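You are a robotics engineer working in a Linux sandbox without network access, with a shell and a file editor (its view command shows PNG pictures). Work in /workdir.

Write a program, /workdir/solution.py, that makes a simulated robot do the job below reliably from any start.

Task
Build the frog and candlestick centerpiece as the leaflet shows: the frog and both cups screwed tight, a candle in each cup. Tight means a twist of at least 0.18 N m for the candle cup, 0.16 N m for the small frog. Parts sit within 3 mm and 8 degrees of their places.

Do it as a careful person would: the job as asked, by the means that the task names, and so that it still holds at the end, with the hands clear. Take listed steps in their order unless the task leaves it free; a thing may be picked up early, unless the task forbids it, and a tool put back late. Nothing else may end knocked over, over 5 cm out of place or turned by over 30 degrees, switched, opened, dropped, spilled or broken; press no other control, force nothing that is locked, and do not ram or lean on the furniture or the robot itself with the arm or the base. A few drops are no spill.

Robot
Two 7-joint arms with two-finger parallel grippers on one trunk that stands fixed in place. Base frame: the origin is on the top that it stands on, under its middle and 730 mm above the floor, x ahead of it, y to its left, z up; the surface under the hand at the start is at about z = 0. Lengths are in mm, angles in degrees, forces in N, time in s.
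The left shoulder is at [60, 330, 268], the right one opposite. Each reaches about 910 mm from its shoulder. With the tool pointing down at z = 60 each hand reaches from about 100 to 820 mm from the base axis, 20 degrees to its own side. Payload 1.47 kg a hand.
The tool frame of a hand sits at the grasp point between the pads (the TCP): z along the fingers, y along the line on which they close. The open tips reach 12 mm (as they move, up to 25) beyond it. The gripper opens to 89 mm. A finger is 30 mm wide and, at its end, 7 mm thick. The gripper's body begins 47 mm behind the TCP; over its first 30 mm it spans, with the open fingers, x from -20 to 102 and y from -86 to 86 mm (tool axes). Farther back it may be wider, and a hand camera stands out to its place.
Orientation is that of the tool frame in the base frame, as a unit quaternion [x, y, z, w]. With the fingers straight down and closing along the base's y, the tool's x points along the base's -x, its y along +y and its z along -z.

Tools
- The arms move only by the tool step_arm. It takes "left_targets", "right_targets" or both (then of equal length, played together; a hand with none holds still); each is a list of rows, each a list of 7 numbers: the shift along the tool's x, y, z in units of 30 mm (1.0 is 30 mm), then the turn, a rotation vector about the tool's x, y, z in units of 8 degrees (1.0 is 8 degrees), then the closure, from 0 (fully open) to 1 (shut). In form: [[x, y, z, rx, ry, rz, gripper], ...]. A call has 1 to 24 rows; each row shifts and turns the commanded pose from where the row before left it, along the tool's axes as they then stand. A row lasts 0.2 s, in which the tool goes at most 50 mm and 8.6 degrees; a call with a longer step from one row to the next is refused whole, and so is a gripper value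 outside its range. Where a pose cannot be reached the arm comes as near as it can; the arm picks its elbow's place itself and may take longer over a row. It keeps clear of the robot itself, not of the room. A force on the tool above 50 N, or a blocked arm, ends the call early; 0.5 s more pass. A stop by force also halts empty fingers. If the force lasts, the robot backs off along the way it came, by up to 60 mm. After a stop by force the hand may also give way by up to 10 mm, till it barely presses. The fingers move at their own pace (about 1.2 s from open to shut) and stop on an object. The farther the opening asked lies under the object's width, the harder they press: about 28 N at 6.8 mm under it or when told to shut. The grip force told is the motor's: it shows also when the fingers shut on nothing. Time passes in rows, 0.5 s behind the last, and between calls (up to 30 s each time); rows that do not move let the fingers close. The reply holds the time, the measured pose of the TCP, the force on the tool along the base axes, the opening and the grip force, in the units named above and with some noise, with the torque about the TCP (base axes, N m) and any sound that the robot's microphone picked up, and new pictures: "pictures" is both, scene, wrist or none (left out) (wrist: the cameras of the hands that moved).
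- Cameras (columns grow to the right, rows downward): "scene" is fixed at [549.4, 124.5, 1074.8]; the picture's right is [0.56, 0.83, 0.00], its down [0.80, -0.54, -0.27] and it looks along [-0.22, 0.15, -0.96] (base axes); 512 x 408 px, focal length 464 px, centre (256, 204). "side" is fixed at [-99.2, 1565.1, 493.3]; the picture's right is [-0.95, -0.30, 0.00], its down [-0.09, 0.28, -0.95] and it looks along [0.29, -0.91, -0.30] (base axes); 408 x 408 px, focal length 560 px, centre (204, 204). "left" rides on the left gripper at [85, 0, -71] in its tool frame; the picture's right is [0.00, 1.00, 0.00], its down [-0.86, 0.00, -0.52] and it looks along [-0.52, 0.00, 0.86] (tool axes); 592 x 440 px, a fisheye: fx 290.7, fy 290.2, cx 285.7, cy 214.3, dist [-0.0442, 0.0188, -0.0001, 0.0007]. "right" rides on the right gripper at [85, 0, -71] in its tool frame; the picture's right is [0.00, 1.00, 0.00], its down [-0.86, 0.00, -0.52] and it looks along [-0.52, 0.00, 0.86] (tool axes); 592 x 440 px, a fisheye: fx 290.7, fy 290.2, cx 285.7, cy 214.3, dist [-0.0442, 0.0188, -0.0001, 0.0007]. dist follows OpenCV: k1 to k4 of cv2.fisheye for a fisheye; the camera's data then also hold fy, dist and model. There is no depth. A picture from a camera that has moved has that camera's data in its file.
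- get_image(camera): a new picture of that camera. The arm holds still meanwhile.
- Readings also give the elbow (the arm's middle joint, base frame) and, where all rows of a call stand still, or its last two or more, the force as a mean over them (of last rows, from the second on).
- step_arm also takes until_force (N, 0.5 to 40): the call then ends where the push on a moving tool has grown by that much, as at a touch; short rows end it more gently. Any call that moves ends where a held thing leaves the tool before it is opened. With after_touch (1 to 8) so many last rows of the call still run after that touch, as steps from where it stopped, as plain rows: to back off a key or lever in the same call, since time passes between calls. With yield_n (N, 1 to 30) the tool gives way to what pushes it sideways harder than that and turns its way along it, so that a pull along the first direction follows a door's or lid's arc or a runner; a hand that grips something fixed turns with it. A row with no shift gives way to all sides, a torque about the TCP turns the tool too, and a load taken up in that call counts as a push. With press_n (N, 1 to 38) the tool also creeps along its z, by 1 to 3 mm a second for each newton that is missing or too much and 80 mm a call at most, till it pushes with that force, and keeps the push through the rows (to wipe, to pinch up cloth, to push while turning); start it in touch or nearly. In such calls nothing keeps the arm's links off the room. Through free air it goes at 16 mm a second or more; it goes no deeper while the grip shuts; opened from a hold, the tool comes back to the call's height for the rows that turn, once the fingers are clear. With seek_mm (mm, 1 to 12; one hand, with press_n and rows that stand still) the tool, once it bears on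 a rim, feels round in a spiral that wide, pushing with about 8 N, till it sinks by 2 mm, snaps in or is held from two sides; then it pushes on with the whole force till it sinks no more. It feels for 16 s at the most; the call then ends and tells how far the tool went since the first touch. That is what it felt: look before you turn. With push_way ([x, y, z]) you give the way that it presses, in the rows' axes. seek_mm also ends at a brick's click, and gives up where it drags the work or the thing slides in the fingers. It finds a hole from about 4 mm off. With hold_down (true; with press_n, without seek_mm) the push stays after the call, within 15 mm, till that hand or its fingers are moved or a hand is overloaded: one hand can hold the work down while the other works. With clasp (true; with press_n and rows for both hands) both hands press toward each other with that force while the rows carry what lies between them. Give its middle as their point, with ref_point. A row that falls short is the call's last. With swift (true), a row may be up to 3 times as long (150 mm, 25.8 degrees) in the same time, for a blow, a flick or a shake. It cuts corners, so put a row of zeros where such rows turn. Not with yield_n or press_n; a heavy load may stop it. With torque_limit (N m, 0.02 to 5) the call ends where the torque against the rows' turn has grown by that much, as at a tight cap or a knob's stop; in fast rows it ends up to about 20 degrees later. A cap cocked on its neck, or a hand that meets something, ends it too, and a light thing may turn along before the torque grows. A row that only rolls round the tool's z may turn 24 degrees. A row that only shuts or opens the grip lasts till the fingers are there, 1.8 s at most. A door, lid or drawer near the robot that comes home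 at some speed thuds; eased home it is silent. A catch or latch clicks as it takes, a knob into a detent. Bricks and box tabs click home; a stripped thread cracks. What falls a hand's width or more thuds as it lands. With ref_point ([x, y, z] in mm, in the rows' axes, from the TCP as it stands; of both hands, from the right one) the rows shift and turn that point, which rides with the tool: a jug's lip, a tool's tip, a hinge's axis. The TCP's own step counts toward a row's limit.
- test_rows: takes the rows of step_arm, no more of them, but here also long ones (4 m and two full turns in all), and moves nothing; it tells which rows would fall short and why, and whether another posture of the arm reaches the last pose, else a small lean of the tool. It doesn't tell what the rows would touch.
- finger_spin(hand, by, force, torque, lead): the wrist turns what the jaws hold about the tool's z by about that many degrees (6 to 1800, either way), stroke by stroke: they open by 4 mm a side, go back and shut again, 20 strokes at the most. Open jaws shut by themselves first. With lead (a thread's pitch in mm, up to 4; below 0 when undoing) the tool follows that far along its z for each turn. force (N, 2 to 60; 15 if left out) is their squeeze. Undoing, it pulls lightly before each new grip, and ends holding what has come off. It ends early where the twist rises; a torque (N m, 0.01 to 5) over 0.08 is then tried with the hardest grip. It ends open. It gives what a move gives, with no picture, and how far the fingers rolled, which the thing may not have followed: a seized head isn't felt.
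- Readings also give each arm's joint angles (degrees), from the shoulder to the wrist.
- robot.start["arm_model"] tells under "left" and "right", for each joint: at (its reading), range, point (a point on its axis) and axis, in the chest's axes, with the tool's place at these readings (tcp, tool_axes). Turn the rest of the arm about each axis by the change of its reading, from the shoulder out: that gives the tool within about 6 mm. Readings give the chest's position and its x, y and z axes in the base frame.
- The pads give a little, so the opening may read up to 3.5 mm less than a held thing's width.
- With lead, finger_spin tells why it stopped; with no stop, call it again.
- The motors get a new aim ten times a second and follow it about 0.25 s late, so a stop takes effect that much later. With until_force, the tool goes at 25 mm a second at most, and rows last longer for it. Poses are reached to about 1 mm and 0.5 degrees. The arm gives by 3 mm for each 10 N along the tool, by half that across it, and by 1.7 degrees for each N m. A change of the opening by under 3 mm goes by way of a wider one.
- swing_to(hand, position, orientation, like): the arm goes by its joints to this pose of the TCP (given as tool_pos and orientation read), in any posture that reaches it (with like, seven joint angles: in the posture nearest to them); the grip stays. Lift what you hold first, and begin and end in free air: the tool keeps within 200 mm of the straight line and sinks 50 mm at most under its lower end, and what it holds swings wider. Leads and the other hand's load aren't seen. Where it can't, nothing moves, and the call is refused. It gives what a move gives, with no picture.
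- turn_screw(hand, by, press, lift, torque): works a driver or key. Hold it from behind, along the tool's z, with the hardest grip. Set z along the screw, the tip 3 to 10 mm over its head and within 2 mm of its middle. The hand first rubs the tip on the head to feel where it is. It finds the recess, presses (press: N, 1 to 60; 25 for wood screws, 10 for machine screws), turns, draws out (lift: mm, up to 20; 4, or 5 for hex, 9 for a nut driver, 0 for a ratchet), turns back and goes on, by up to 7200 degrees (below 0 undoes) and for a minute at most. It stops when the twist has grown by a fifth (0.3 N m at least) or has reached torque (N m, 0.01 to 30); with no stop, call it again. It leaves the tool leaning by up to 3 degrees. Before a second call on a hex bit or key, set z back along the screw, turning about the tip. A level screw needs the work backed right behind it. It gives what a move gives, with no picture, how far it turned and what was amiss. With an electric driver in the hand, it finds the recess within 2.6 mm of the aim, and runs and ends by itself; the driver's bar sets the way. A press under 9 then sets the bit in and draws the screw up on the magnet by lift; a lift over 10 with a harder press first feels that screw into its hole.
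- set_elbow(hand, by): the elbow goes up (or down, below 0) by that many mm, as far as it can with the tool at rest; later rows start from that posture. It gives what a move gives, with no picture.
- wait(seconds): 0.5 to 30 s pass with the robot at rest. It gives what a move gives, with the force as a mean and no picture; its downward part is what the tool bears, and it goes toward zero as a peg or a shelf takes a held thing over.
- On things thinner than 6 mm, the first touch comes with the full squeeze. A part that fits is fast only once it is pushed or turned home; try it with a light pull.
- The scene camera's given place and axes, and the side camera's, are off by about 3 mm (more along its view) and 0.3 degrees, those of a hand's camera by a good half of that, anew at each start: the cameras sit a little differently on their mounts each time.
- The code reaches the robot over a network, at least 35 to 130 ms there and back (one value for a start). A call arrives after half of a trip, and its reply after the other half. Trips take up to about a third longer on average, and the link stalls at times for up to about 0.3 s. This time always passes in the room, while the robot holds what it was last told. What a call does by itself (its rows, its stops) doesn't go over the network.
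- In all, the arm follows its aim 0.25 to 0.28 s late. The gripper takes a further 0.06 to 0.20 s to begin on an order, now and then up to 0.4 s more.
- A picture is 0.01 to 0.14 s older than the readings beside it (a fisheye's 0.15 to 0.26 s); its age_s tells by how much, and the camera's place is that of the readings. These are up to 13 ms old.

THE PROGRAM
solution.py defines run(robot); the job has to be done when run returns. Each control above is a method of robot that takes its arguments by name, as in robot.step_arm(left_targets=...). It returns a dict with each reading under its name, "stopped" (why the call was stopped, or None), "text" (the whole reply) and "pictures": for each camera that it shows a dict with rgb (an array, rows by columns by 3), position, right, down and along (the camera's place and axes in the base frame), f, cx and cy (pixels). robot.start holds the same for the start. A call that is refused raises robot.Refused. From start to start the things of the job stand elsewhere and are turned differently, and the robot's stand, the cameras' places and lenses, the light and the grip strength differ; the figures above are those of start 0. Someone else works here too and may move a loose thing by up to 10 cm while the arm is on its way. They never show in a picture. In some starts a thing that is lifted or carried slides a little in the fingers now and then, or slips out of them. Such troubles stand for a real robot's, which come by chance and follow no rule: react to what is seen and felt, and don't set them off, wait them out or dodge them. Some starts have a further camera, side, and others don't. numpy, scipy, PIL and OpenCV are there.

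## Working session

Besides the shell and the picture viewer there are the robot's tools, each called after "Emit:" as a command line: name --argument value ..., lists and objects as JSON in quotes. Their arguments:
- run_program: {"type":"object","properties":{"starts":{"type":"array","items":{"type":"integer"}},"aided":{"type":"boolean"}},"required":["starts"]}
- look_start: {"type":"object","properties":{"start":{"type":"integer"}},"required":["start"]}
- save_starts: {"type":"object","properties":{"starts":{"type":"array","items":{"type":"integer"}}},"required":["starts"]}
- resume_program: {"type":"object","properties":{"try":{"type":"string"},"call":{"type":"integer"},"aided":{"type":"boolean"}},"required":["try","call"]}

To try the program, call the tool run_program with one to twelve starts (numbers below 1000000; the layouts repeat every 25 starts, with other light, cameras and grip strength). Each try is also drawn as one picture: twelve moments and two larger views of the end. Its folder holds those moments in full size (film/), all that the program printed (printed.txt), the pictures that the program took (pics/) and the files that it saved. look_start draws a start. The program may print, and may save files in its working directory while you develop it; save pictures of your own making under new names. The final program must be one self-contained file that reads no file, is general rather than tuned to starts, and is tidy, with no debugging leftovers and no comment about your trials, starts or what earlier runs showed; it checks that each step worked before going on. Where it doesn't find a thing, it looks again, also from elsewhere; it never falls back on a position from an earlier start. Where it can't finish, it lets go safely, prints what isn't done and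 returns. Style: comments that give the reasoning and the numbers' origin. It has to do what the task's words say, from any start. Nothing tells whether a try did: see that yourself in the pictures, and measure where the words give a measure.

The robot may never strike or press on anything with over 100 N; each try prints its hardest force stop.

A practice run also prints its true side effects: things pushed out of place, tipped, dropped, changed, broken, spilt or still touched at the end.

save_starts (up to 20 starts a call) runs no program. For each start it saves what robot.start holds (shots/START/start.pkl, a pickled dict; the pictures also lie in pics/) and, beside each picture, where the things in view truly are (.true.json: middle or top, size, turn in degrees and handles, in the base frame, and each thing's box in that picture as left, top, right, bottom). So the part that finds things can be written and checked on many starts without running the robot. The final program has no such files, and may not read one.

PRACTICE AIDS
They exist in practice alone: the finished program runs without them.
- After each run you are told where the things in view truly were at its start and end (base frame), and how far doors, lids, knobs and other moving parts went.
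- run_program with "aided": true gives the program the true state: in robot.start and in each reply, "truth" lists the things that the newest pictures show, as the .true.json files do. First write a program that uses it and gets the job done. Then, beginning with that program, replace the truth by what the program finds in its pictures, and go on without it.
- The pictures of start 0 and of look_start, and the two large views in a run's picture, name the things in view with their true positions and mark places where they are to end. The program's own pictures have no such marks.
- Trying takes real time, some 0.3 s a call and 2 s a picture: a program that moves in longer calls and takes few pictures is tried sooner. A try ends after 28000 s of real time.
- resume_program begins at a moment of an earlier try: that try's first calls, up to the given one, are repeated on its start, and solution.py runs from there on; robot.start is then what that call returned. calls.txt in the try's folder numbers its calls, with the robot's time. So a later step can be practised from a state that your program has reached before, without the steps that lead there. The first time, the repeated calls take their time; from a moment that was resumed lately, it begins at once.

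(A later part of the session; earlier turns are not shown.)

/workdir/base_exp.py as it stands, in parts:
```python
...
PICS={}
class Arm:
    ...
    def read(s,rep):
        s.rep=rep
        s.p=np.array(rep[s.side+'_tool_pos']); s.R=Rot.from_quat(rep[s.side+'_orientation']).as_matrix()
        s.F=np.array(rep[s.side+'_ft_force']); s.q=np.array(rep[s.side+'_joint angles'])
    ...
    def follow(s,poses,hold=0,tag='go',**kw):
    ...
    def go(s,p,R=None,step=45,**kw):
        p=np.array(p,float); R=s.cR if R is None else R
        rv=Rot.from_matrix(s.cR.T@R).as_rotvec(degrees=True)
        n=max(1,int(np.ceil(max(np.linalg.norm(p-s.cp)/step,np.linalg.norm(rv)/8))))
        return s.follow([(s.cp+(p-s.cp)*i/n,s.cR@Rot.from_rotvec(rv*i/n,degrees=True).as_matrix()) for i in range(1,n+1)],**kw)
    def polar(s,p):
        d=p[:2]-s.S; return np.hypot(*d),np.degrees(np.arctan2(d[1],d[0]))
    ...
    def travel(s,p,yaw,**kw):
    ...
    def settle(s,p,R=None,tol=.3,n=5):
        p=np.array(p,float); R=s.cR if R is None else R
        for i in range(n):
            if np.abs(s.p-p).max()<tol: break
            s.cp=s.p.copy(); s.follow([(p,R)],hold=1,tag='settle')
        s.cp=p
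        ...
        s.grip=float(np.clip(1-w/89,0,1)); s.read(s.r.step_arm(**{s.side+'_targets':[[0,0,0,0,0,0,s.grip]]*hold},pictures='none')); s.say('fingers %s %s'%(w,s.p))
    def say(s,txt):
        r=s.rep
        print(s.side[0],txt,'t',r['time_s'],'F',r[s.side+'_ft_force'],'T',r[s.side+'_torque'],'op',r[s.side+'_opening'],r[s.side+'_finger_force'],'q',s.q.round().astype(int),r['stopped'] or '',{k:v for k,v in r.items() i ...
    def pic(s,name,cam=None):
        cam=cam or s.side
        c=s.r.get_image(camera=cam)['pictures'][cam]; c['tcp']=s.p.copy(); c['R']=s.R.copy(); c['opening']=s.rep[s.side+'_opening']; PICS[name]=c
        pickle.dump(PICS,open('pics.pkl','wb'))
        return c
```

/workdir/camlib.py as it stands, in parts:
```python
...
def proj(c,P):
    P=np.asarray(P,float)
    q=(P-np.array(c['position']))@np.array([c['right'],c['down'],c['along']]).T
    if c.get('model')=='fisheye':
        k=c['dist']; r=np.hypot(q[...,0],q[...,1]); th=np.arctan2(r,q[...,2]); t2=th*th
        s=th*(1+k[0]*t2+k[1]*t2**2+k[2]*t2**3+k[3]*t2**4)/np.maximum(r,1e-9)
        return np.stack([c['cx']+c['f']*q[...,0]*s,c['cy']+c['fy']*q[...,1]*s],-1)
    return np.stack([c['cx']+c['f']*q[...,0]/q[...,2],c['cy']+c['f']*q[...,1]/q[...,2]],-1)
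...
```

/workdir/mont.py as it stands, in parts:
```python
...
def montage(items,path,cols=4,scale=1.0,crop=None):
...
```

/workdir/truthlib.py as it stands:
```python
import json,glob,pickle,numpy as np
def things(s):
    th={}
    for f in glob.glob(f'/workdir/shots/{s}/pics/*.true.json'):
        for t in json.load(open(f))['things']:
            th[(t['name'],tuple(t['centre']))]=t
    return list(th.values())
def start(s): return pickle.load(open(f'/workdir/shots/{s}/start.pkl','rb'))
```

View /workdir/view/a.png

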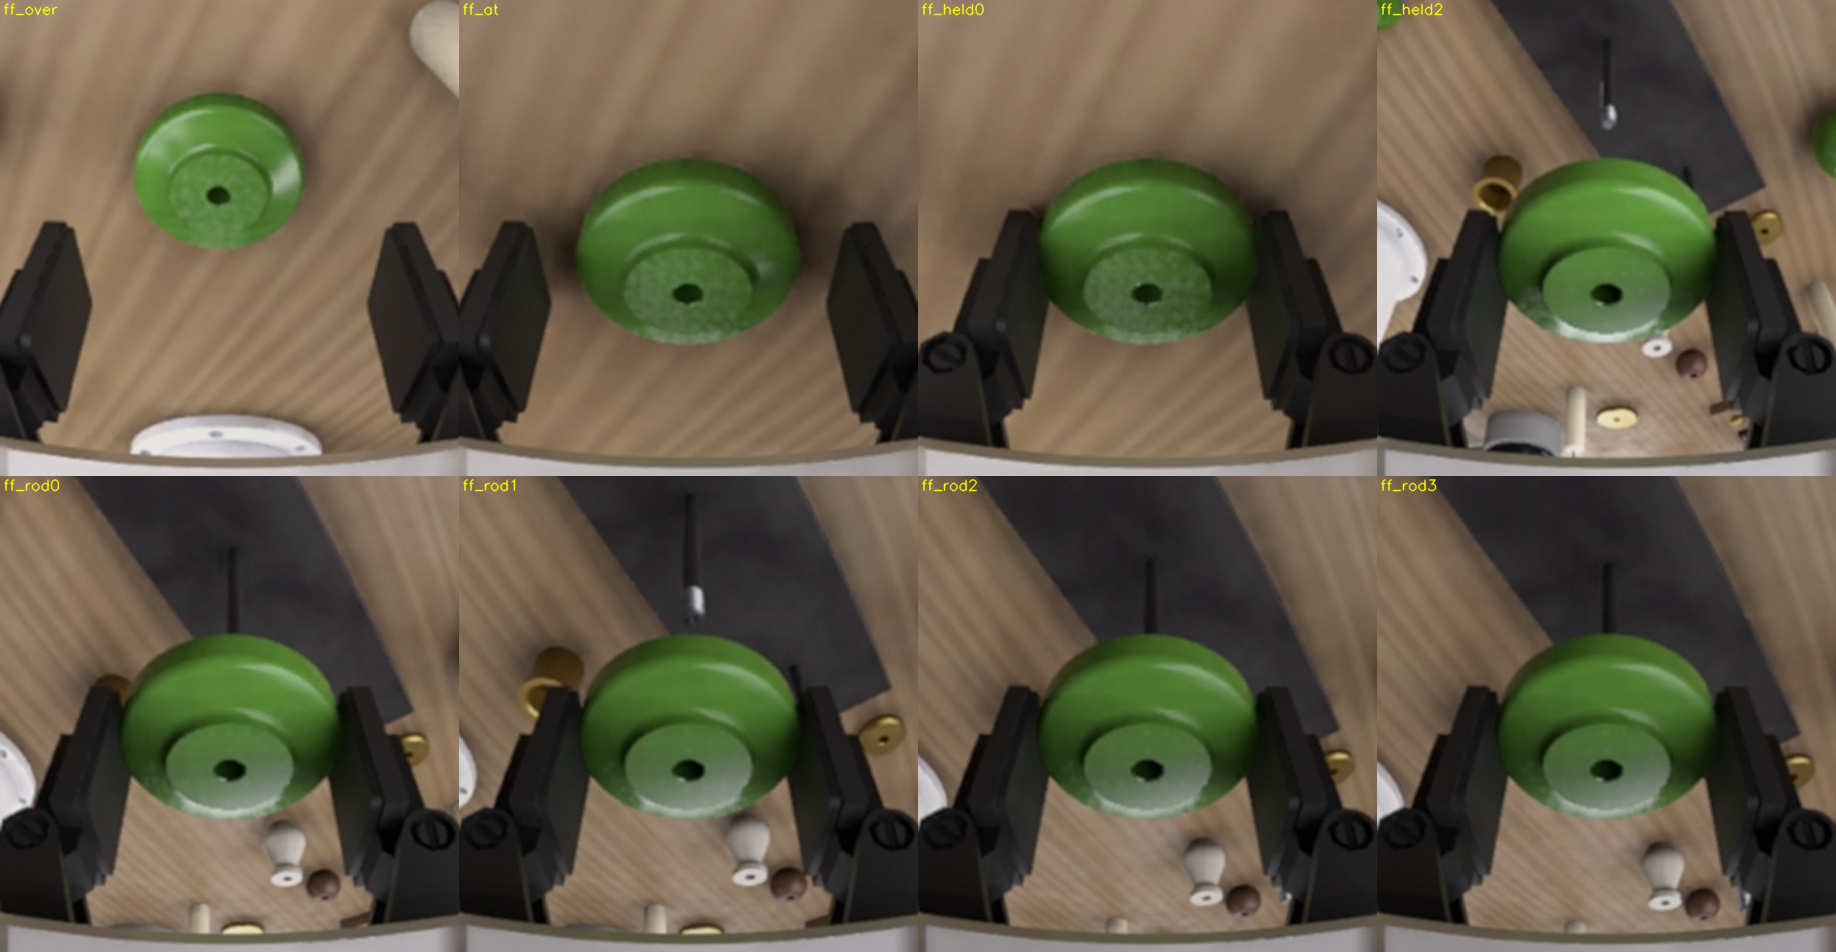

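```bash
cd /workdir; python3 -c "
from truthlib import *; from camlib import *; from mont import *
from scipy.spatial.transform import Rotation as Rot
np.set_printoptions(suppress=True,precision=2)
L=[]
for s in range(0,25,2):
  st=start(s); out=[]
  for h in ('left','right'):
    c=st['pictures'][h]; R=Rot.from_quat(st[h+'_orientation']).as_matrix(); p=np.array(st[h+'_tool_pos'])
    w=st[h+'_opening']
    uv=proj(c,p+np.array([[15,-w/2,12],[15,w/2,12]])@R.T)
    out.append('%s %s %s'%(R.T@(c['position']-p),R.T@c['along']*57.3,uv.ravel().round(1)))
    if s<12:
      im=cv2.resize(c['rgb'][230:350,110:470],None,fx=2.5,fy=2.5,interpolation=cv2.INTER_CUBIC)
      for u,v in uv: cv2.circle(im,(int((u+.5-110)*2.5),int((v+.5-230)*2.5)),2,(255,0,0),-1)
      L.append((f'{s}{h}',im))
  print(s,c['rgb'].shape[:2],c['f'],c['fy'],c['cx'],c['cy'],c['dist'][:2],*out)
montage(L,'view/a.png',2)
"
```

```text
0 (440, 592) 290.7 290.2 285.7 214.3 [-0.04  0.02] [ 85.36  -1.8  -70.37] [-29.59  -0.02  49.07] [176.8 259.3 402.7 259.1] [ 84.7   0.2 -71.2] [-29.62   0.02  49.05] [172.6 256.3 397.7 256.5]
2 (440, 592) 290.7 290.2 285.7 214.3 [-0.04  0.02] [ 86.1   1.2 -70.3] [-29.58  -0.02  49.08] [170.7 260.7 395.4 260.9] [ 85.3  -0.3 -71. ] [-29.58  -0.01  49.08] [174.4 258.3 398.5 258. ]
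4 (440, 592) 290.7 290.2 285.7 214.3 [-0.04  0.02] [ 86.4  -0.4 -70.5] [-29.64  -0.06  49.04] [174.9 260.7 398.8 260.8] [ 84.8   0.  -71. ] [-29.65  -0.06  49.03] [173.3 256.7 398.5 256.9]
6 (440, 592) 290.7 290.2 285.7 214.3 [-0.04  0.02] [ 84.9  -1.9 -70.5] [-29.66   0.04  49.03] [176.7 258.  403.1 257.3] [ 84.8   0.1 -70.9] [-29.69   0.02  49.01] [172.8 256.8 398.1 256.6]
8 (440, 592) 290.7 290.2 285.7 214.3 [-0.04  0.02] [ 86.1   1.  -70.2] [-29.64  -0.01  49.04] [170.9 260.4 395.8 261. ] [ 85.3  -0.6 -71.3] [-29.64   0.01  49.04] [175.1 257.3 398.8 257.5]
10 (440, 592) 290.7 290.2 285.7 214.3 [-0.04  0.02] [ 84.8   1.1 -70.6] [-29.65   0.05  49.03] [169.9 257.1 395.9 257.7] [ 85.5  -0.1 -71. ] [-29.66   0.03  49.03] [173.5 257.9 397.8 258.4]
12 (440, 592) 290.7 290.2 285.7 214.3 [-0.04  0.02] [ 83.9   1.6 -70.6] [-29.62   0.01  49.05] [168.5 255.5 395.5 256.1] [ 85.2   0.1 -71.1] [-29.62   0.03  49.05] [173.2 257.5 397.4 257.6]
14 (440, 592) 290.7 290.2 285.7 214.3 [-0.04  0.02] [ 87.   -0.6 -70.5] [-29.65   0.03  49.03] [174.8 261.8 398.9 261.7] [ 84.8  -0.4 -71.2] [-29.64   0.03  49.04] [173.9 256.5 399.  256.5]
16 (440, 592) 290.7 290.2 285.7 214.3 [-0.04  0.02] [ 85.8   1.7 -70.4] [-29.58   0.08  49.07] [169.1 259.9 393.8 260.2] [ 85.5  -0.5 -71. ] [-29.6    0.07  49.07] [174.4 258.5 398.6 258.4]
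18 (440, 592) 290.7 290.2 285.7 214.3 [-0.04  0.02] [ 84.5   0.9 -70.3] [-29.69   0.06  49.01] [170.2 256.9 396.5 257.3] [ 85.4   0.1 -71.1] [-29.68   0.07  49.01] [173.  257.5 397.1 257.8]
20 (440, 592) 290.7 290.2 285.7 214.3 [-0.04  0.02] [ 85.   -1.5 -70.3] [-29.63  -0.04  49.04] [176.5 258.7 402.2 258.1] [ 84.8   0.5 -71.1] [-29.66  -0.03  49.03] [172.2 256.7 397.4 256.5]
22 (440, 592) 290.7 290.2 285.7 214.3 [-0.04  0.02] [ 86.3  -0.4 -70.4] [-29.58   0.02  49.07] [174.4 261.  398.5 261. ] [ 85.    0.  -71.1] [-29.59   0.02  49.07] [173.2 257.3 398.  257.4]
24 (440, 592) 290.7 290.2 285.7 214.3 [-0.04  0.02] [ 85.3    2.07 -70.5 ] [-29.57  -0.04  49.08] [168.3 258.6 394.  259.3] [ 85.3  -0.2 -71.1] [-29.56   0.03  49.08] [173.7 257.8 398.2 258.3]
```

View /workdir/view/a.png

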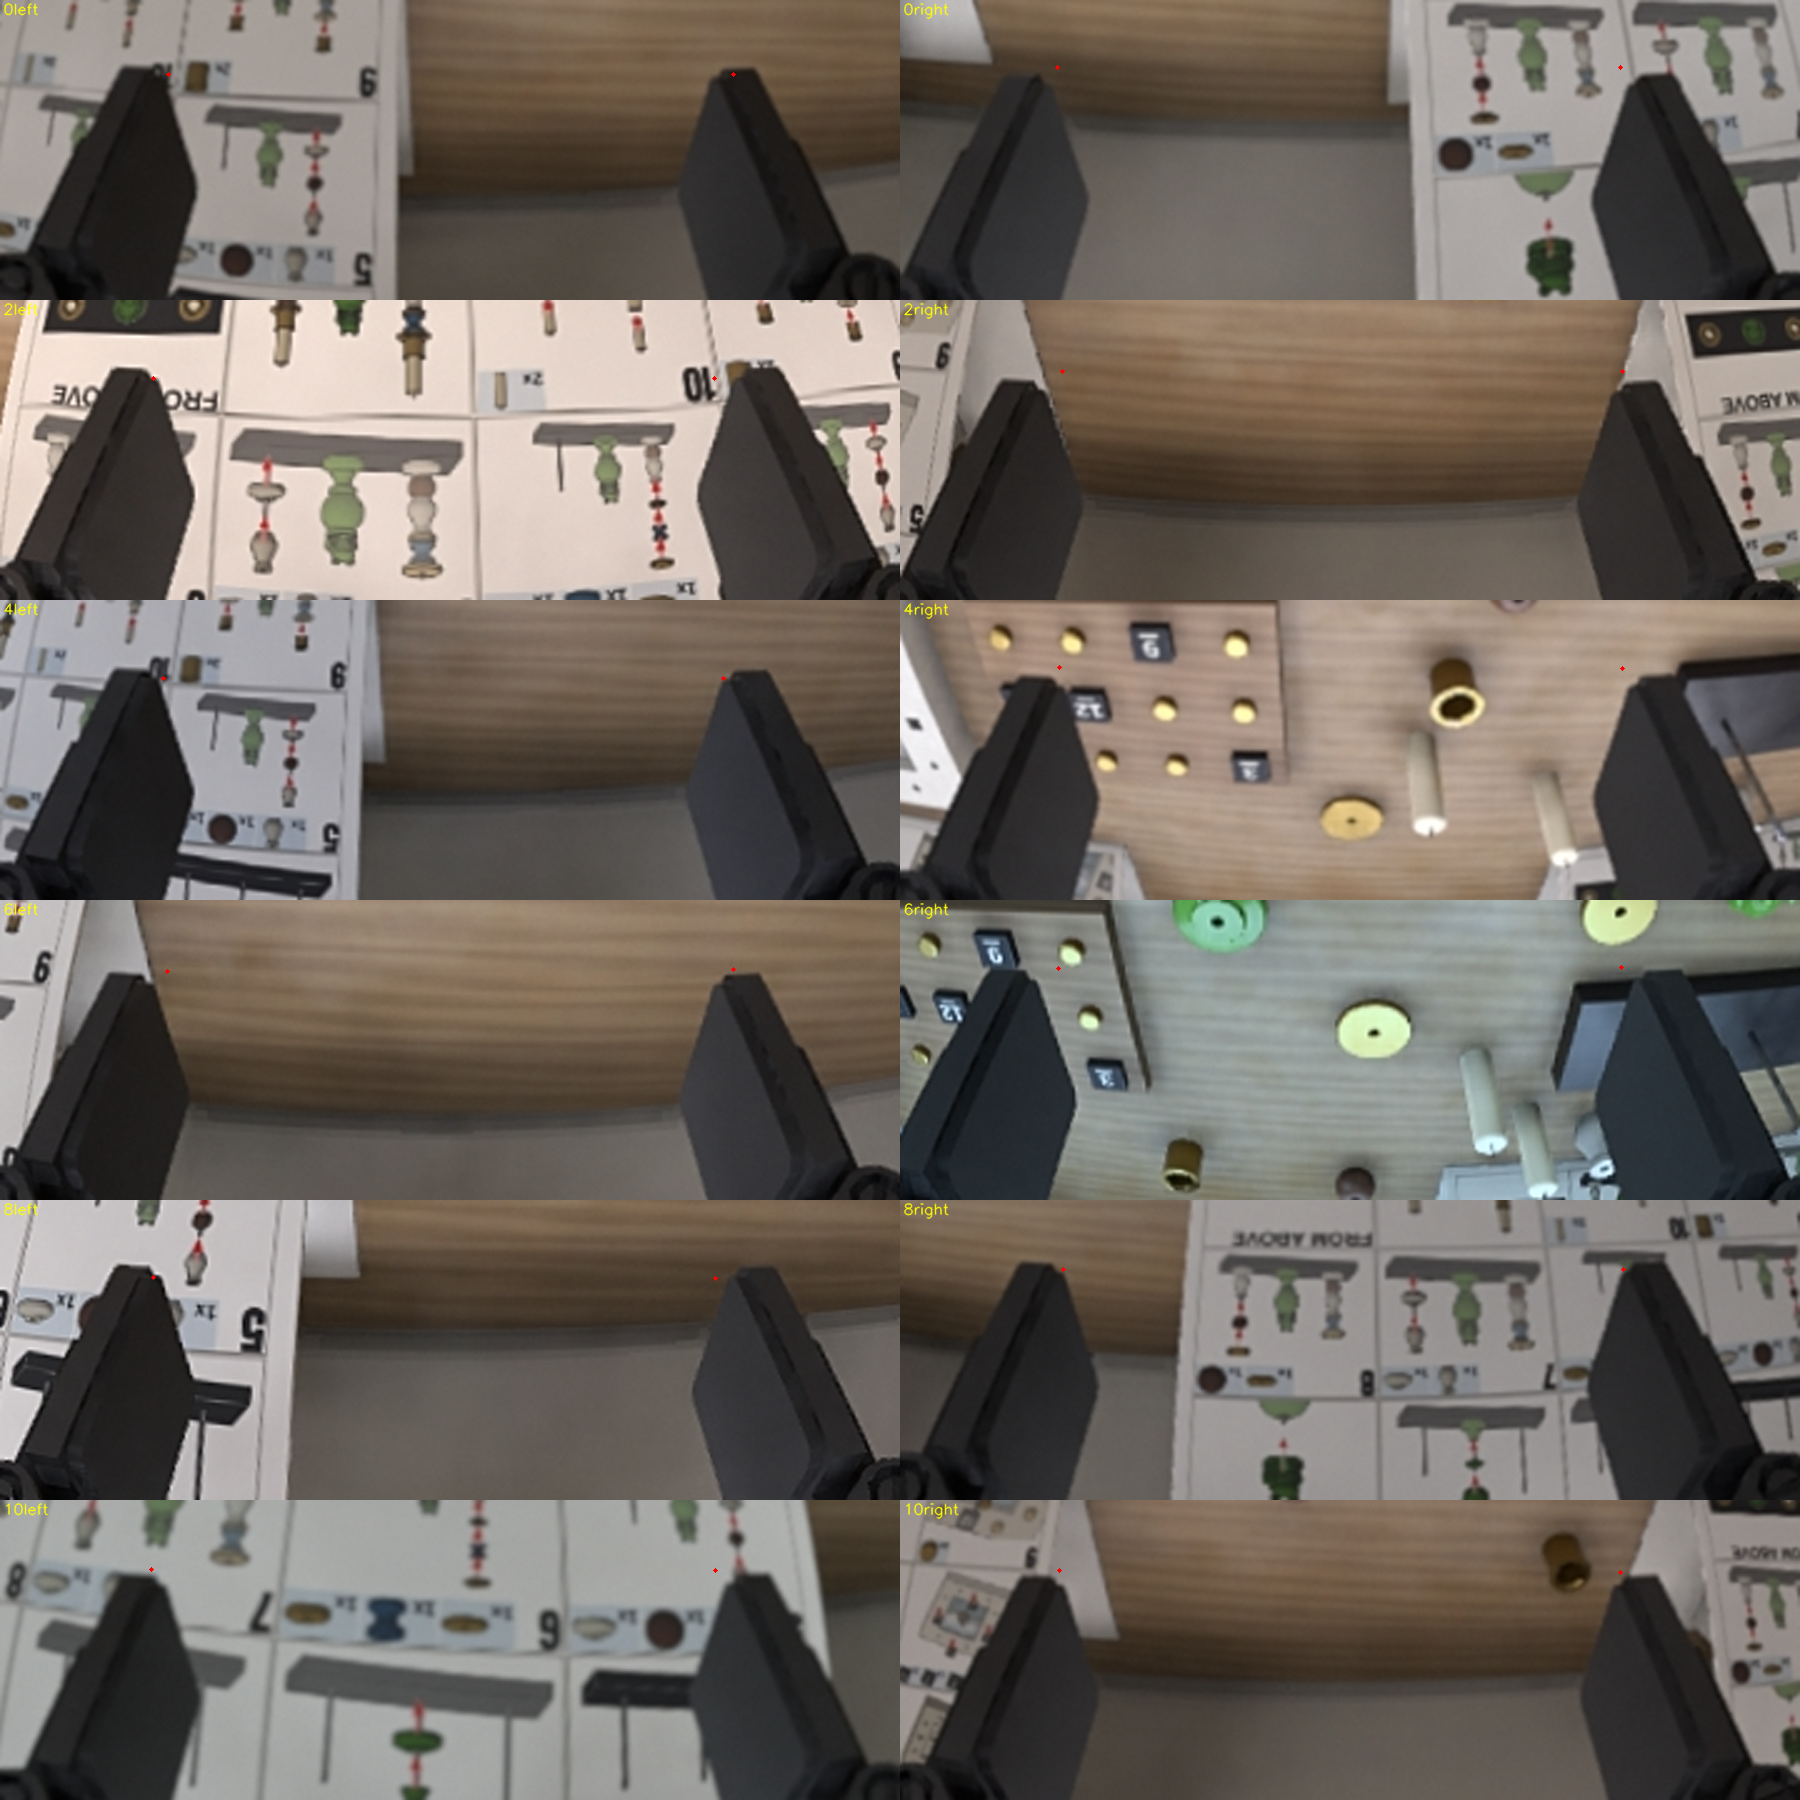

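```bash
cd /workdir; python3 -c "
from truthlib import *; from camlib import *
from scipy.spatial.transform import Rotation as Rot
np.set_printoptions(suppress=True,precision=2,linewidth=200)
for r in ('004','005'):
  P=pickle.load(open(f'runs/{r}_start0/pics.pkl','rb'))
  for n,c in P.items():
    if n.endswith('_b') or n[0]=='g' and n not in('g0','gside0'): continue
    dn,al,ri=c['down'],c['along'],c['right']
    k=np.radians(31.134)
    z=np.cos(k)*al-np.sin(k)*dn; x=-np.sin(k)*al-np.cos(k)*dn
    R=np.array([x,ri,z]).T
    print(n,c['tcp'],'yaw %.0f'%np.degrees(np.arctan2(-x[1],-x[0])),'d',c['position']-R@[85,0,-71]-c['tcp'],Rot.from_matrix(c['R'].T@R).as_rotvec(degrees=True))
"
```

```text
tall0 [341.8 485.3 210.4] yaw 0 d [-0.43 -1.98 -0.72] [ 0.02  0.06 -0.03]
tall1 [384.1 484.7 191.1] yaw 0 d [-0.25 -1.54 -0.64] [ 0.05  0.08 -0.01]
mid0 [343.9 379.4 173.4] yaw 0 d [-0.32 -1.92 -0.51] [ 0.05 -0.06 -0.03]
mid1 [384.  380.2 152.8] yaw 0 d [-0.21 -1.68 -0.59] [ 0.01  0.04 -0.03]
short0 [346.3 275.5 167.5] yaw 0 d [-0.5  -1.86 -0.47] [ 0.01  0.03 -0.03]
short1 [387.1 272.5 148.5] yaw 0 d [-0.44 -1.69 -0.74] [ 0.02 -0.04 -0.03]
frog_a [441.7 509.7 129.4] yaw -20 d [-0.35 -1.51 -0.33] [ 0.02 -0.04 -0.11]
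foot_a [486.5 609.2  61.1] yaw -0 d [-0.47 -1.76 -0.49] [ 0.03 -0.06  0.  ]
collar_a [390.1 590.8  48.3] yaw 30 d [-0.53 -1.66 -0.59] [ 0.   -0.08 -0.03]
spool_a [263.5 660.8  66.8] yaw 60 d [-0.75 -1.98 -0.6 ] [-0.05 -0.06 -0.02]
vase_a [100.4 729.3  93.9] yaw 80 d [-0.02 -2.04 -0.59] [-0.    0.08 -0.1 ]
stem_a [217.3 418.8  84.8] yaw 0 d [-0.52 -1.72 -0.77] [ 0.07 -0.05  0.  ]
cup_a [216.7 271.5 100.1] yaw -90 d [-0.45 -1.98 -1.12] [ 0.05  0.02 -0.01]
ffoot_a [147.8  67.1  83.9] yaw -60 d [-0.28 -1.52 -0.44] [ 0.01  0.02 -0.07]
bead_a [244.3  -5.3  88.9] yaw -30 d [-0.47 -1.83 -0.57] [-0.06  0.   -0.02]
ring_a [366.7 122.3  70.4] yaw -20 d [-0.28 -1.86 -0.8 ] [ 0.06 -0.04 -0.05]
ball_a [452.1 180.3 109.9] yaw -70 d [-0.45 -1.54 -0.4 ] [-0.05  0.01  0.01]
candle_a [388.3  18.6 150.1] yaw -50 d [-0.33 -1.82 -0.57] [0.05 0.02 0.02]
pan_a [ 452.7 -103.4   75.1] yaw -50 d [-0.5  -1.84 -0.42] [ 0.05 -0.01 -0.08]
g0 [373.8  92.4 270.2] yaw -0 d [-0.36 -1.86 -0.88] [-0.03  0.07 -0.08]
gside0 [ 381.4 -161.   331.8] yaw 72 d [0.12 0.64 0.1 ] [ 0.02  0.07 -0.05]
ff_over [153.5 122.8  67.7] yaw 115 d [-0.28 -1.56 -0.78] [ 0.03  0.04 -0.1 ]
ff_at [154.9 126.4  23.1] yaw 115 d [-0.37 -1.95 -0.57] [-0.04  0.08 -0.14]
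ff_held0 [154.6 126.4  23.2] yaw 115 d [-0.37 -2.01 -0.54] [-0.02 -0.03 -0.14]
ff_held1 [154.6 126.5 232.6] yaw 115 d [ 0.19 -1.96 -0.1 ] [-0.02  0.1  -0.13]
ff_held2 [345.6 383.5 229.3] yaw -120 d [-0.1  -1.96 -0.6 ] [ 0.1   0.09 -0.12]
ff_rod0 [344.7 383.  174.9] yaw -120 d [-0.46 -2.   -0.58] [ 0.05 -0.02  0.03]
ff_rod1 [329.4 355.6 157.7] yaw -120 d [-0.17 -1.69 -0.38] [ 0.05 -0.08  0.01]
ff_rod2 [344.2 382.3 156.2] yaw -120 d [-0.17 -1.83 -0.55] [ 0.07 -0.04  0.01]
ff_rod3 [344.5 381.9 151.7] yaw -120 d [-0.16 -1.66 -0.36] [0.03 0.   0.04]
```

```bash
cd /workdir; python3 - <<'E'
s=open('base_exp.py').read()
a=s.index("    def say(s,txt):"); b=s.index("    def pic(")
s=s[:a]+'''    def say(s,txt):
        r=s.rep
        ex=[l[:200] for l in r['text'].split('\\n') if not l.startswith(('left_','right_','chest','time_s')) and 'joints allow' not in l]
        log(s.side[0],txt,'t',r['time_s'],'F',r[s.side+'_ft_force'],'T',r[s.side+'_torque'],'op',r[s.side+'_opening'],r[s.side+'_finger_force'],'q',s.q.round().astype(int)[[2,3,6]],ex or '')
'''+s[b:]
s=s.replace("PICS={}","PICS={}\ndef log(*a):\n    with open('log.txt','a') as f: print(*a,file=f)")
s=s.replace("        pickle.dump(PICS,open('pics.pkl','wb'))\n","        pickle.dump(c,open('p_%03d_%s.pkl'%(len(PICS),name),'wb'))\n")
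s=s.replace("s.cp=s.p.copy(); s.follow([(p,R)],hold=1,tag='settle')","s.cp=p+.6*(s.p-p); s.follow([(p,R)],hold=0,tag='settle')")
open('base_exp.py','w').write(s)
E
cp base_exp.py solution.py; cat >> solution.py <<'E'
def run(robot):
    L=Arm(robot,'left'); Rr=Arm(robot,'right')
    L.go([*L.p[:2],340]); Rr.go([*Rr.p[:2],340])
    def to(A,az,tw,rho=380,z=290,**kw):
        az*=A.sign; tw*=A.sign
        A.travel([*(A.S+rho*np.array([np.cos(np.radians(az)),np.sin(np.radians(az))])),z],az+180+tw,**kw)
    first,second=(L,Rr) if L.polar(L.p)[1]>-Rr.polar(Rr.p)[1] else (Rr,L)
    for A in (first,second):
        to(A,90,90*np.sign(A.q[6]),z=340)
    L.pic('scene','scene')
    for A in (L,Rr):
        s0=np.sign(A.q[6])
        for k,az in enumerate((90,55,20,-15,-50)):
            to(A,az,90*s0,hold=1); A.pic(f'{A.side}_a{k}')
        to(A,-50,0,hold=1); A.pic(f'{A.side}_m')
        for k,az in enumerate((-50,-15,20,55,90)):
            to(A,az,-90*s0,hold=1); A.pic(f'{A.side}_b{k}')
        to(A,90,0,z=340)
E
```

```text
(no output)
```

Emit:
run_program --starts '[0,3,6,17,22,24]'

```text
start 0: the program ran to its end; ended at 70 s after 52 calls; force stops 0; side effects: none; picture: runs/006_start0/film.png
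truly, at the start (base frame, mm): three-rod base middle [345.0, 381.0, 90.0], turned -89.0 degrees; round foot middle [486.0, 611.0, 9.0], turned -21.0 degrees; ball bead middle [254.0, 52.0, 15.0], turned -145.0 degrees; vase spindle middle [97.0, 730.0, 26.0], turned -47.0 degrees; spacer ring middle [376.0, 180.0, 5.0], turned 165.0 degrees; spool spindle middle [265.0, 661.0, 15.0], turned 180.0 degrees; drip pan middle [458.0, -48.0, 6.0], turned -61.0 degrees; finial foot middle [155.0, 126.0, 9.0], turned 28.0 degrees; tapered stem middle [227.0, 479.0, 11.0], turned 47.0 degrees; finial collar middle [391.0, 592.0, 5.0], turned 175.0 degrees; finial ball middle [460.0, 238.0, 25.0], turned 100.0 degrees; round foot middle [356.0, -6.0, 9.0], turned -115.0 degrees; vase spindle middle [256.0, 144.0, 26.0], turned -159.0 degrees; ball bead middle [465.0, 419.0, 15.0], turned 72.0 degrees; drip pan middle [127.0, -19.0, 6.0], turned 166.0 degrees; short candle middle [397.0, 74.0, 44.0], turned -28.0 degrees
truly, at the end (base frame, mm): three-rod base middle [345.0, 381.0, 90.0], turned -89.0 degrees; round foot middle [486.0, 611.0, 9.0], turned -21.0 degrees; ball bead middle [254.0, 52.0, 15.0], turned -145.0 degrees; vase spindle middle [97.0, 730.0, 26.0], turned -47.0 degrees; spacer ring middle [376.0, 180.0, 5.0], turned 165.0 degrees; spool spindle middle [265.0, 661.0, 15.0], turned 180.0 degrees; drip pan middle [458.0, -48.0, 6.0], turned -61.0 degrees; finial foot middle [155.0, 126.0, 9.0], turned 28.0 degrees; tapered stem middle [227.0, 479.0, 11.0], turned 47.0 degrees; finial collar middle [391.0, 592.0, 5.0], turned 175.0 degrees; finial ball middle [460.0, 238.0, 25.0], turned 100.0 degrees; round foot middle [356.0, -6.0, 9.0], turned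 -115.0 degrees; vase spindle middle [256.0, 144.0, 26.0], turned -159.0 degrees; ball bead middle [465.0, 419.0, 15.0], turned 72.0 degrees; drip pan middle [127.0, -19.0, 6.0], turned 166.0 degrees; short candle middle [397.0, 74.0, 44.0], turned -28.0 degrees

start 3: the program ran to its end; ended at 66 s after 52 calls; force stops 0; side effects: none; picture: runs/006_start3/film.png
truly, at the start (base frame, mm): three-rod base middle [343.0, -231.0, 90.0], turned -90.0 degrees; round foot middle [243.0, 161.0, 9.0], turned -36.0 degrees; ball bead middle [117.0, -225.0, 15.0], turned 76.0 degrees; vase spindle middle [388.0, 56.0, 26.0], turned -1.0 degrees; spacer ring middle [222.0, -361.0, 5.0], turned 127.0 degrees; spool spindle middle [433.0, -124.0, 15.0], turned 61.0 degrees; drip pan middle [581.0, -502.0, 6.0], turned -85.0 degrees; finial foot middle [136.0, -431.0, 9.0], turned 50.0 degrees; tapered stem middle [614.0, 53.0, 11.0], turned -10.0 degrees; finial collar middle [200.0, -170.0, 5.0], turned 118.0 degrees; finial ball middle [413.0, -509.0, 25.0], turned -1.0 degrees; round foot middle [404.0, -607.0, 9.0], turned -57.0 degrees; vase spindle middle [342.0, -484.0, 26.0], turned 174.0 degrees; ball bead middle [309.0, -34.0, 15.0], turned 99.0 degrees; drip pan middle [120.0, -56.0, 6.0], turned -153.0 degrees; short candle middle [522.0, -549.0, 44.0], turned -102.0 degrees
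truly, at the end (base frame, mm): three-rod base middle [343.0, -231.0, 90.0], turned -90.0 degrees; round foot middle [243.0, 161.0, 9.0], turned -36.0 degrees; ball bead middle [117.0, -225.0, 15.0], turned 76.0 degrees; vase spindle middle [388.0, 56.0, 26.0], turned -1.0 degrees; spacer ring middle [222.0, -361.0, 5.0], turned 127.0 degrees; spool spindle middle [433.0, -124.0, 15.0], turned 61.0 degrees; drip pan middle [581.0, -502.0, 6.0], turned -85.0 degrees; finial foot middle [136.0, -431.0, 9.0], turned 50.0 degrees; tapered stem middle [614.0, 53.0, 11.0], turned -10.0 degrees; finial collar middle [200.0, -170.0, 5.0], turned 118.0 degrees; finial ball middle [413.0, -509.0, 25.0], turned -1.0 degrees; round foot middle [404.0, -607.0, 9.0], turned -57.0 degrees; vase spindle middle [342.0, -484.0, 26.0], turned 174.0 degrees; ball bead middle [309.0, -34.0, 15.0], turned 99.0 degrees; drip pan middle [120.0, -56.0, 6.0], turned -153.0 degrees; short candle middle [522.0, -549.0, 44.0], turned -102.0 degrees

start 6: the program ran to its end; ended at 68 s after 52 calls; force stops 0; side effects: none; picture: runs/006_start6/film.png
truly, at the start (base frame, mm): three-rod base middle [338.0, -423.0, 90.0], turned -90.0 degrees; round foot middle [465.0, -67.0, 9.0], turned -19.0 degrees; ball bead middle [508.0, -716.0, 15.0], turned 127.0 degrees; vase spindle middle [446.0, -209.0, 26.0], turned -130.0 degrees; spacer ring middle [254.0, -111.0, 5.0], turned 124.0 degrees; spool spindle middle [355.0, -146.0, 15.0], turned 43.0 degrees; drip pan middle [327.0, -707.0, 6.0], turned -38.0 degrees; finial foot middle [232.0, -800.0, 9.0], turned 4.0 degrees; tapered stem middle [105.0, -201.0, 11.0], turned -43.0 degrees; finial collar middle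 [240.0, -327.0, 5.0], turned -84.0 degrees; finial ball middle [75.0, -800.0, 25.0], turned -117.0 degrees; round foot middle [79.0, -590.0, 9.0], turned 51.0 degrees; vase spindle middle [448.0, -524.0, 26.0], turned -4.0 degrees; ball bead middle [69.0, -114.0, 15.0], turned 57.0 degrees; drip pan middle [231.0, -558.0, 6.0], turned -11.0 degrees; short candle middle [364.0, -632.0, 44.0], turned -106.0 degrees
truly, at the end (base frame, mm): three-rod base middle [338.0, -423.0, 90.0], turned -90.0 degrees; round foot middle [465.0, -67.0, 9.0], turned -19.0 degrees; ball bead middle [508.0, -716.0, 15.0], turned 127.0 degrees; vase spindle middle [446.0, -209.0, 26.0], turned -130.0 degrees; spacer ring middle [254.0, -111.0, 5.0], turned 124.0 degrees; spool spindle middle [355.0, -146.0, 15.0], turned 43.0 degrees; drip pan middle [327.0, -707.0, 6.0], turned -38.0 degrees; finial foot middle [232.0, -800.0, 9.0], turned 4.0 degrees; tapered stem middle [105.0, -201.0, 11.0], turned -43.0 degrees; finial collar middle [240.0, -327.0, 5.0], turned -84.0 degrees; finial ball middle [75.0, -800.0, 25.0], turned -117.0 degrees; round foot middle [79.0, -590.0, 9.0], turned 51.0 degrees; vase spindle middle [448.0, -524.0, 26.0], turned -4.0 degrees; ball bead middle [69.0, -114.0, 15.0], turned 57.0 degrees; drip pan middle [231.0, -558.0, 6.0], turned -11.0 degrees; short candle middle [364.0, -632.0, 44.0], turned -106.0 degrees

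start 17: the program ran to its end; ended at 67 s after 52 calls; force stops 0; side effects: none; picture: runs/006_start17/film.png
truly, at the start (base frame, mm): three-rod base middle [383.0, -32.0, 90.0], turned 67.0 degrees; round foot middle [119.0, -26.0, 9.0], turned 152.0 degrees; ball bead middle [181.0, -306.0, 15.0], turned -120.0 degrees; vase spindle middle [407.0, 212.0, 26.0], turned -90.0 degrees; spacer ring middle [228.0, -129.0, 5.0], turned -165.0 degrees; spool spindle middle [28.0, 106.0, 15.0], turned 177.0 degrees; drip pan middle [57.0, -146.0, 6.0], turned 152.0 degrees; finial foot middle [149.0, -122.0, 9.0], turned 114.0 degrees; tapered stem middle [234.0, 56.0, 11.0], turned -61.0 degrees; finial collar middle [288.0, 259.0, 5.0], turned 101.0 degrees; finial ball middle [539.0, -346.0, 25.0], turned -17.0 degrees; round foot middle [291.0, -335.0, 9.0], turned -66.0 degrees; vase spindle middle [218.0, -202.0, 26.0], turned 141.0 degrees; ball bead middle [216.0, 271.0, 15.0], turned 58.0 degrees; drip pan middle [460.0, -259.0, 6.0], turned 141.0 degrees; short candle middle [456.0, -390.0, 44.0], turned 139.0 degrees
truly, at the end (base frame, mm): three-rod base middle [383.0, -32.0, 90.0], turned 67.0 degrees; round foot middle [119.0, -26.0, 9.0], turned 152.0 degrees; ball bead middle [181.0, -306.0, 15.0], turned -120.0 degrees; vase spindle middle [407.0, 212.0, 26.0], turned -90.0 degrees; spacer ring middle [228.0, -129.0, 5.0], turned -165.0 degrees; spool spindle middle [28.0, 106.0, 15.0], turned 177.0 degrees; drip pan middle [57.0, -146.0, 6.0], turned 152.0 degrees; finial foot middle [149.0, -122.0, 9.0], turned 114.0 degrees; tapered stem middle [234.0, 56.0, 11.0], turned -61.0 degrees; finial collar middle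 [288.0, 259.0, 5.0], turned 101.0 degrees; finial ball middle [539.0, -346.0, 25.0], turned -17.0 degrees; round foot middle [291.0, -335.0, 9.0], turned -66.0 degrees; vase spindle middle [218.0, -202.0, 26.0], turned 141.0 degrees; ball bead middle [216.0, 271.0, 15.0], turned 58.0 degrees; drip pan middle [460.0, -259.0, 6.0], turned 141.0 degrees; short candle middle [456.0, -390.0, 44.0], turned 139.0 degrees

start 22: the program ran to its end; ended at 68 s after 52 calls; force stops 0; side effects: none; picture: runs/006_start22/film.png
truly, at the start (base frame, mm): three-rod base middle [420.0, -155.0, 90.0], turned -84.0 degrees; round foot middle [129.0, 34.0, 9.0], turned 174.0 degrees; ball bead middle [520.0, -482.0, 15.0], turned 10.0 degrees; vase spindle middle [292.0, 78.0, 26.0], turned 108.0 degrees; spacer ring middle [467.0, 61.0, 5.0], turned -103.0 degrees; spool spindle middle [493.0, 211.0, 15.0], turned 74.0 degrees; drip pan middle [154.0, -559.0, 6.0], turned -116.0 degrees; finial foot middle [216.0, -479.0, 9.0], turned -1.0 degrees; tapered stem middle [208.0, -29.0, 11.0], turned 176.0 degrees; finial collar middle [127.0, -112.0, 5.0], turned -118.0 degrees; finial ball middle [392.0, -422.0, 25.0], turned -135.0 degrees; round foot middle [131.0, -418.0, 9.0], turned 11.0 degrees; vase spindle middle [208.0, -324.0, 26.0], turned -80.0 degrees; ball bead middle [559.0, 131.0, 15.0], turned 19.0 degrees; drip pan middle [294.0, -461.0, 6.0], turned 26.0 degrees; short candle middle [268.0, -281.0, 44.0], turned -162.0 degrees
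truly, at the end (base frame, mm): three-rod base middle [420.0, -155.0, 90.0], turned -84.0 degrees; round foot middle [129.0, 34.0, 9.0], turned 174.0 degrees; ball bead middle [520.0, -482.0, 15.0], turned 10.0 degrees; vase spindle middle [292.0, 78.0, 26.0], turned 108.0 degrees; spacer ring middle [467.0, 61.0, 5.0], turned -103.0 degrees; spool spindle middle [493.0, 211.0, 15.0], turned 74.0 degrees; drip pan middle [154.0, -559.0, 6.0], turned -116.0 degrees; finial foot middle [216.0, -479.0, 9.0], turned -1.0 degrees; tapered stem middle [208.0, -29.0, 11.0], turned 176.0 degrees; finial collar middle [127.0, -112.0, 5.0], turned -118.0 degrees; finial ball middle [392.0, -422.0, 25.0], turned -135.0 degrees; round foot middle [131.0, -418.0, 9.0], turned 11.0 degrees; vase spindle middle [208.0, -324.0, 26.0], turned -80.0 degrees; ball bead middle [559.0, 131.0, 15.0], turned 19.0 degrees; drip pan middle [294.0, -461.0, 6.0], turned 26.0 degrees; short candle middle [268.0, -281.0, 44.0], turned -162.0 degrees

start 24: the program ran to its end; ended at 71 s after 51 calls; force stops 0; side effects: none; picture: runs/006_start24/film.png
truly, at the start (base frame, mm): three-rod base middle [309.0, 69.0, 90.0], turned -86.0 degrees; round foot middle [468.0, 328.0, 9.0], turned 165.0 degrees; ball bead middle [386.0, -351.0, 15.0], turned 153.0 degrees; vase spindle middle [87.0, 90.0, 26.0], turned 56.0 degrees; spacer ring middle [409.0, 4.0, 5.0], turned -128.0 degrees; spool spindle middle [365.0, 329.0, 15.0], turned 33.0 degrees; drip pan middle [284.0, -274.0, 6.0], turned 3.0 degrees; finial foot middle [265.0, -170.0, 9.0], turned 29.0 degrees; tapered stem middle [201.0, 241.0, 11.0], turned -2.0 degrees; finial collar middle [134.0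, 403.0, 5.0], turned 89.0 degrees; finial ball middle [429.0, -201.0, 25.0], turned -82.0 degrees; round foot middle [355.0, -235.0, 9.0], turned -7.0 degrees; vase spindle middle [361.0, -157.0, 26.0], turned 80.0 degrees; ball bead middle [125.0, 257.0, 15.0], turned 94.0 degrees; drip pan middle [43.0, 228.0, 6.0], turned -152.0 degrees; short candle middle [147.0, -250.0, 44.0], turned -7.0 degrees
truly, at the end (base frame, mm): three-rod base middle [309.0, 69.0, 90.0], turned -86.0 degrees; round foot middle [468.0, 328.0, 9.0], turned 165.0 degrees; ball bead middle [386.0, -351.0, 15.0], turned 153.0 degrees; vase spindle middle [87.0, 90.0, 26.0], turned 56.0 degrees; spacer ring middle [409.0, 4.0, 5.0], turned -128.0 degrees; spool spindle middle [365.0, 329.0, 15.0], turned 33.0 degrees; drip pan middle [284.0, -274.0, 6.0], turned 3.0 degrees; finial foot middle [265.0, -170.0, 9.0], turned 29.0 degrees; tapered stem middle [201.0, 241.0, 11.0], turned -2.0 degrees; finial collar middle [134.0, 403.0, 5.0], turned 89.0 degrees; finial ball middle [429.0, -201.0, 25.0], turned -82.0 degrees; round foot middle [355.0, -235.0, 9.0], turned -7.0 degrees; vase spindle middle [361.0, -157.0, 26.0], turned 80.0 degrees; ball bead middle [125.0, 257.0, 15.0], turned 94.0 degrees; drip pan middle [43.0, 228.0, 6.0], turned -152.0 degrees; short candle middle [147.0, -250.0, 44.0], turned -7.0 degrees
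```

```bash
cd /workdir; ls runs; cut -c1-200 runs/*_start3/log.txt | head -32; grep -c "reach\|stopped" runs/*/log.txt
```

```text
003_start0
004_start0
005_start0
006_start0
006_start17
006_start22
006_start24
006_start3
006_start6
l go [390.2 -34.2 340. ] err [-0.2  0.1 -0.4] [ 0.   0.  -0.1] real 0.9 t 0.8 F [-0.9, 0.2, 0.5] T [-0.02, -0.01, -0.03] op 88.6 0.0 q [   5   96 -132] 
r go [ 186.6 -710.   340. ] err [-0.2 -1.6 -2.6] [0.1 0.  0. ] real 0.9 t 1.8 F [0.1, 0.5, -1.1] T [0.0, 0.01, 0.0] op 88.8 0.2 q [  1 114 108] 
r travel [  60. -710.  340.] err [-4.3  0.9 -0.6] [ 0.  -0.2  0. ] real 1.1 t 3.0 F [-0.3, -0.2, 0.2] T [-0.01, 0.0, 0.01] op 88.8 0.1 q [-10 118  92] 
l travel [ 60. 710. 340.] err [-1.1 -0.8  1.3] [ 0.   0.3 -0.3] real 5.6 t 9.6 F [0.7, 0.5, -0.3] T [0.01, 0.03, 0.02] op 88.6 0.1 q [-45 117 -70] 
l travel [ 60. 710. 290.] err [-1.  -1.7 -1.3] [ 0.   0.1 -0.3] real 1.0 t 10.9 F [-0.4, -0.1, 0.3] T [0.0, 0.01, 0.01] op 88.6 0.1 q [-48 125 -69] 
l travel [278.  641.3 290. ] err [-1.1 -0.4  0.5] [-0.1  0.1 -0.1] real 1.7 t 13.1 F [0.2, 0.1, -1.5] T [0.03, 0.02, 0.0] op 88.6 0.0 q [-36 126 -77] 
l travel [417.1 460.  290. ] err [-0.3 -0.3 -1.1] [-0.2  0.1 -0.2] real 1.7 t 15.2 F [0.3, -0.4, 1.0] T [0.03, -0.01, 0.0] op 88.6 0.0 q [-22 126 -83] 
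l travel [427.1 231.6 290. ] err [ 2.7 -2.6  0.9] [-0.  -0.3 -0.1] real 1.3 t 17.3 F [0.2, 0.4, 0.0] T [0.0, 0.02, 0.01] op 88.6 0.1 q [ -6 125 -88] 
l travel [304.3  38.9 290. ] err [ 3.5 -0.4 -0.2] [-0.1 -0.1 -0.2] real 1.6 t 19.4 F [0.4, 0.2, -0.4] T [-0.01, -0.01, 0.02] op 88.6 0.0 q [ 10 126 -93] 
l travel [304.3  38.9 290. ] err [0.4 0.1 0.3] [ 0.1 -0.2 -0.3] real 2.8 t 22.7 F [0.9, -0.4, -0.3] T [0.0, 0.03, -0.01] op 88.6 0.0 q [ 21 126  -7] 
l travel [304.3  38.9 290. ] err [ 0.4  0.2 -0.6] [ 0.2  0.1 -0.1] real 2.8 t 26.0 F [1.3, 0.0, 0.1] T [-0.02, 0.02, -0.01] op 88.6 0.1 q [ 34 126  78] 
l travel [427.1 231.6 290. ] err [-0.6  0.5  0.3] [-0.  -0.3 -0.5] real 1.8 t 28.1 F [-0.7, -0.4, 0.0] T [-0.02, 0.01, 0.01] op 88.6 0.0 q [ 19 126  84] 
l travel [417.1 460.  290. ] err [-3.5  0.9 -2.4] [ 0.2  0.1 -0.4] real 1.8 t 30.3 F [-0.3, 0.3, 0.3] T [0.03, -0.02, -0.01] op 88.6 0.0 q [  3 127  89] 
l travel [278.  641.3 290. ] err [-0.4 -1.7  0.5] [-0.1 -0.2  0. ] real 1.7 t 32.6 F [-0.4, -0.6, 0.5] T [-0.01, -0.01, 0.02] op 88.6 0.0 q [-13 126  94] 
l travel [ 60. 710. 290.] err [-6.3 -2.9  0.9] [ 0.1 -0.  -0. ] real 1.6 t 34.8 F [0.2, -0.3, 0.5] T [-0.02, -0.01, 0.0] op 88.6 0.0 q [-28 126  99] 
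l travel [ 60. 710. 340.] err [-2.8 -1.3 -0.5] [-0.2 -0.2  0.1] real 2.4 t 38.0 F [0.3, -0.3, -0.4] T [0.0, 0.06, 0.03] op 88.6 0.0 q [-41 117  16] 
r travel [  60. -710.  290.] err [-1.  -0.4 -0.2] [0. 0. 0.] real 0.9 t 39.2 F [0.5, 0.8, 0.5] T [-0.01, 0.02, 0.01] op 88.8 0.2 q [-10 126  93] 
r travel [ 278.  -641.3  290. ] err [ 1.6 -1.   1.5] [0.2 0.1 0.1] real 1.9 t 41.3 F [0.2, 0.2, 0.0] T [-0.01, -0.01, -0.03] op 88.8 0.0 q [  6 126  88] 
r travel [ 417.1 -460.   290. ] err [ 0.8 -1.3  0. ] [ 0.   0.2 -0. ] real 1.8 t 43.5 F [-0.2, 0.6, 0.5] T [-0.01, 0.03, 0.0] op 88.8 0.1 q [ 23 126  83] 
r travel [ 427.1 -231.6  290. ] err [-0.9  2.2 -1.3] [ 0.  -0.2 -0.1] real 1.5 t 45.6 F [-0.2, -1.3, -0.5] T [0.0, -0.02, 0.02] op 88.8 0.0 q [ 37 126  76] 
r travel [304.3 -38.9 290. ] err [-1.  -0.6 -1.5] [-0.2  0.2  0.1] real 1.7 t 47.7 F [-0.2, -0.5, 0.4] T [0.0, -0.05, 0.01] op 88.8 0.0 q [ 48 125  69] 
r travel [304.3 -38.9 290. ] err [ 0.1  0.7 -0.7] [-0.   0.1  0.1] real 2.3 t 51.0 F [0.0, 0.3, 0.8] T [-0.02, -0.01, -0.01] op 88.8 0.1 q [ 34 126 -12] 
r travel [304.3 -38.9 290. ] err [-0.4 -0.2  0.4] [-0.2 -0.2  0.2] real 2.6 t 54.3 F [0.0, 0.4, -0.4] T [-0.03, 0.02, 0.0] op 88.8 0.0 q [ 20 126 -96] 
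r travel [ 427.1 -231.6  290. ] err [-3.3 -0.5 -2.3] [-0.   0.2  0. ] real 1.7 t 56.4 F [0.5, -0.2, -0.5] T [-0.03, -0.01, -0.02] op 88.8 0.0 q [  5 127 -92] 
r travel [ 417.1 -460.   290. ] err [-1.9 -1.   0.6] [-0.3  0.1  0.1] real 1.3 t 58.5 F [0.6, 0.5, -0.2] T [0.01, -0.01, 0.01] op 88.8 0.1 q [-11 126 -87] 
r travel [ 278.  -641.3  290. ] err [-4.4 -2.3  1.2] [0.1 0.1 0.2] real 1.4 t 60.8 F [0.8, -0.3, -0.1] T [0.02, -0.03, 0.02] op 88.8 0.1 q [-27 126 -81] 
r travel [  60. -710.  290.] err [-2.6  1.2 -0.5] [0.1 0.2 0.2] real 1.5 t 63.0 F [-0.8, 0.0, 0.5] T [-0.01, 0.0, -0.04] op 88.8 0.1 q [-40 126 -75] 
r travel [  60. -710.  340.] err [-1.   0.1 -0.2] [0.1 0.2 0.2] real 2.6 t 66.1 F [0.6, -0.1, -0.2] T [0.01, 0.0, -0.02] op 88.8 0.0 q [-26 118   9] 
runs/006_start0/log.txt:0
runs/006_start17/log.txt:0
runs/006_start22/log.txt:0
runs/006_start24/log.txt:0
runs/006_start3/log.txt:0
runs/006_start6/log.txt:0
```

```bash
cd /workdir; cat >> truthlib.py <<'E'
def runpics(d):
    out={}
    for f in sorted(glob.glob(f'/workdir/runs/{d}/p_*.pkl')): out[f.split('/')[-1][6:-4]]=pickle.load(open(f,'rb'))
    return out
E
python3 -c "
from truthlib import *; from mont import *
P=runpics('006_start3')
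montage([(n,c['rgb']) for n,c in P.items()],'view/a.png',5,.66)
"
```

```text
(no output)
```

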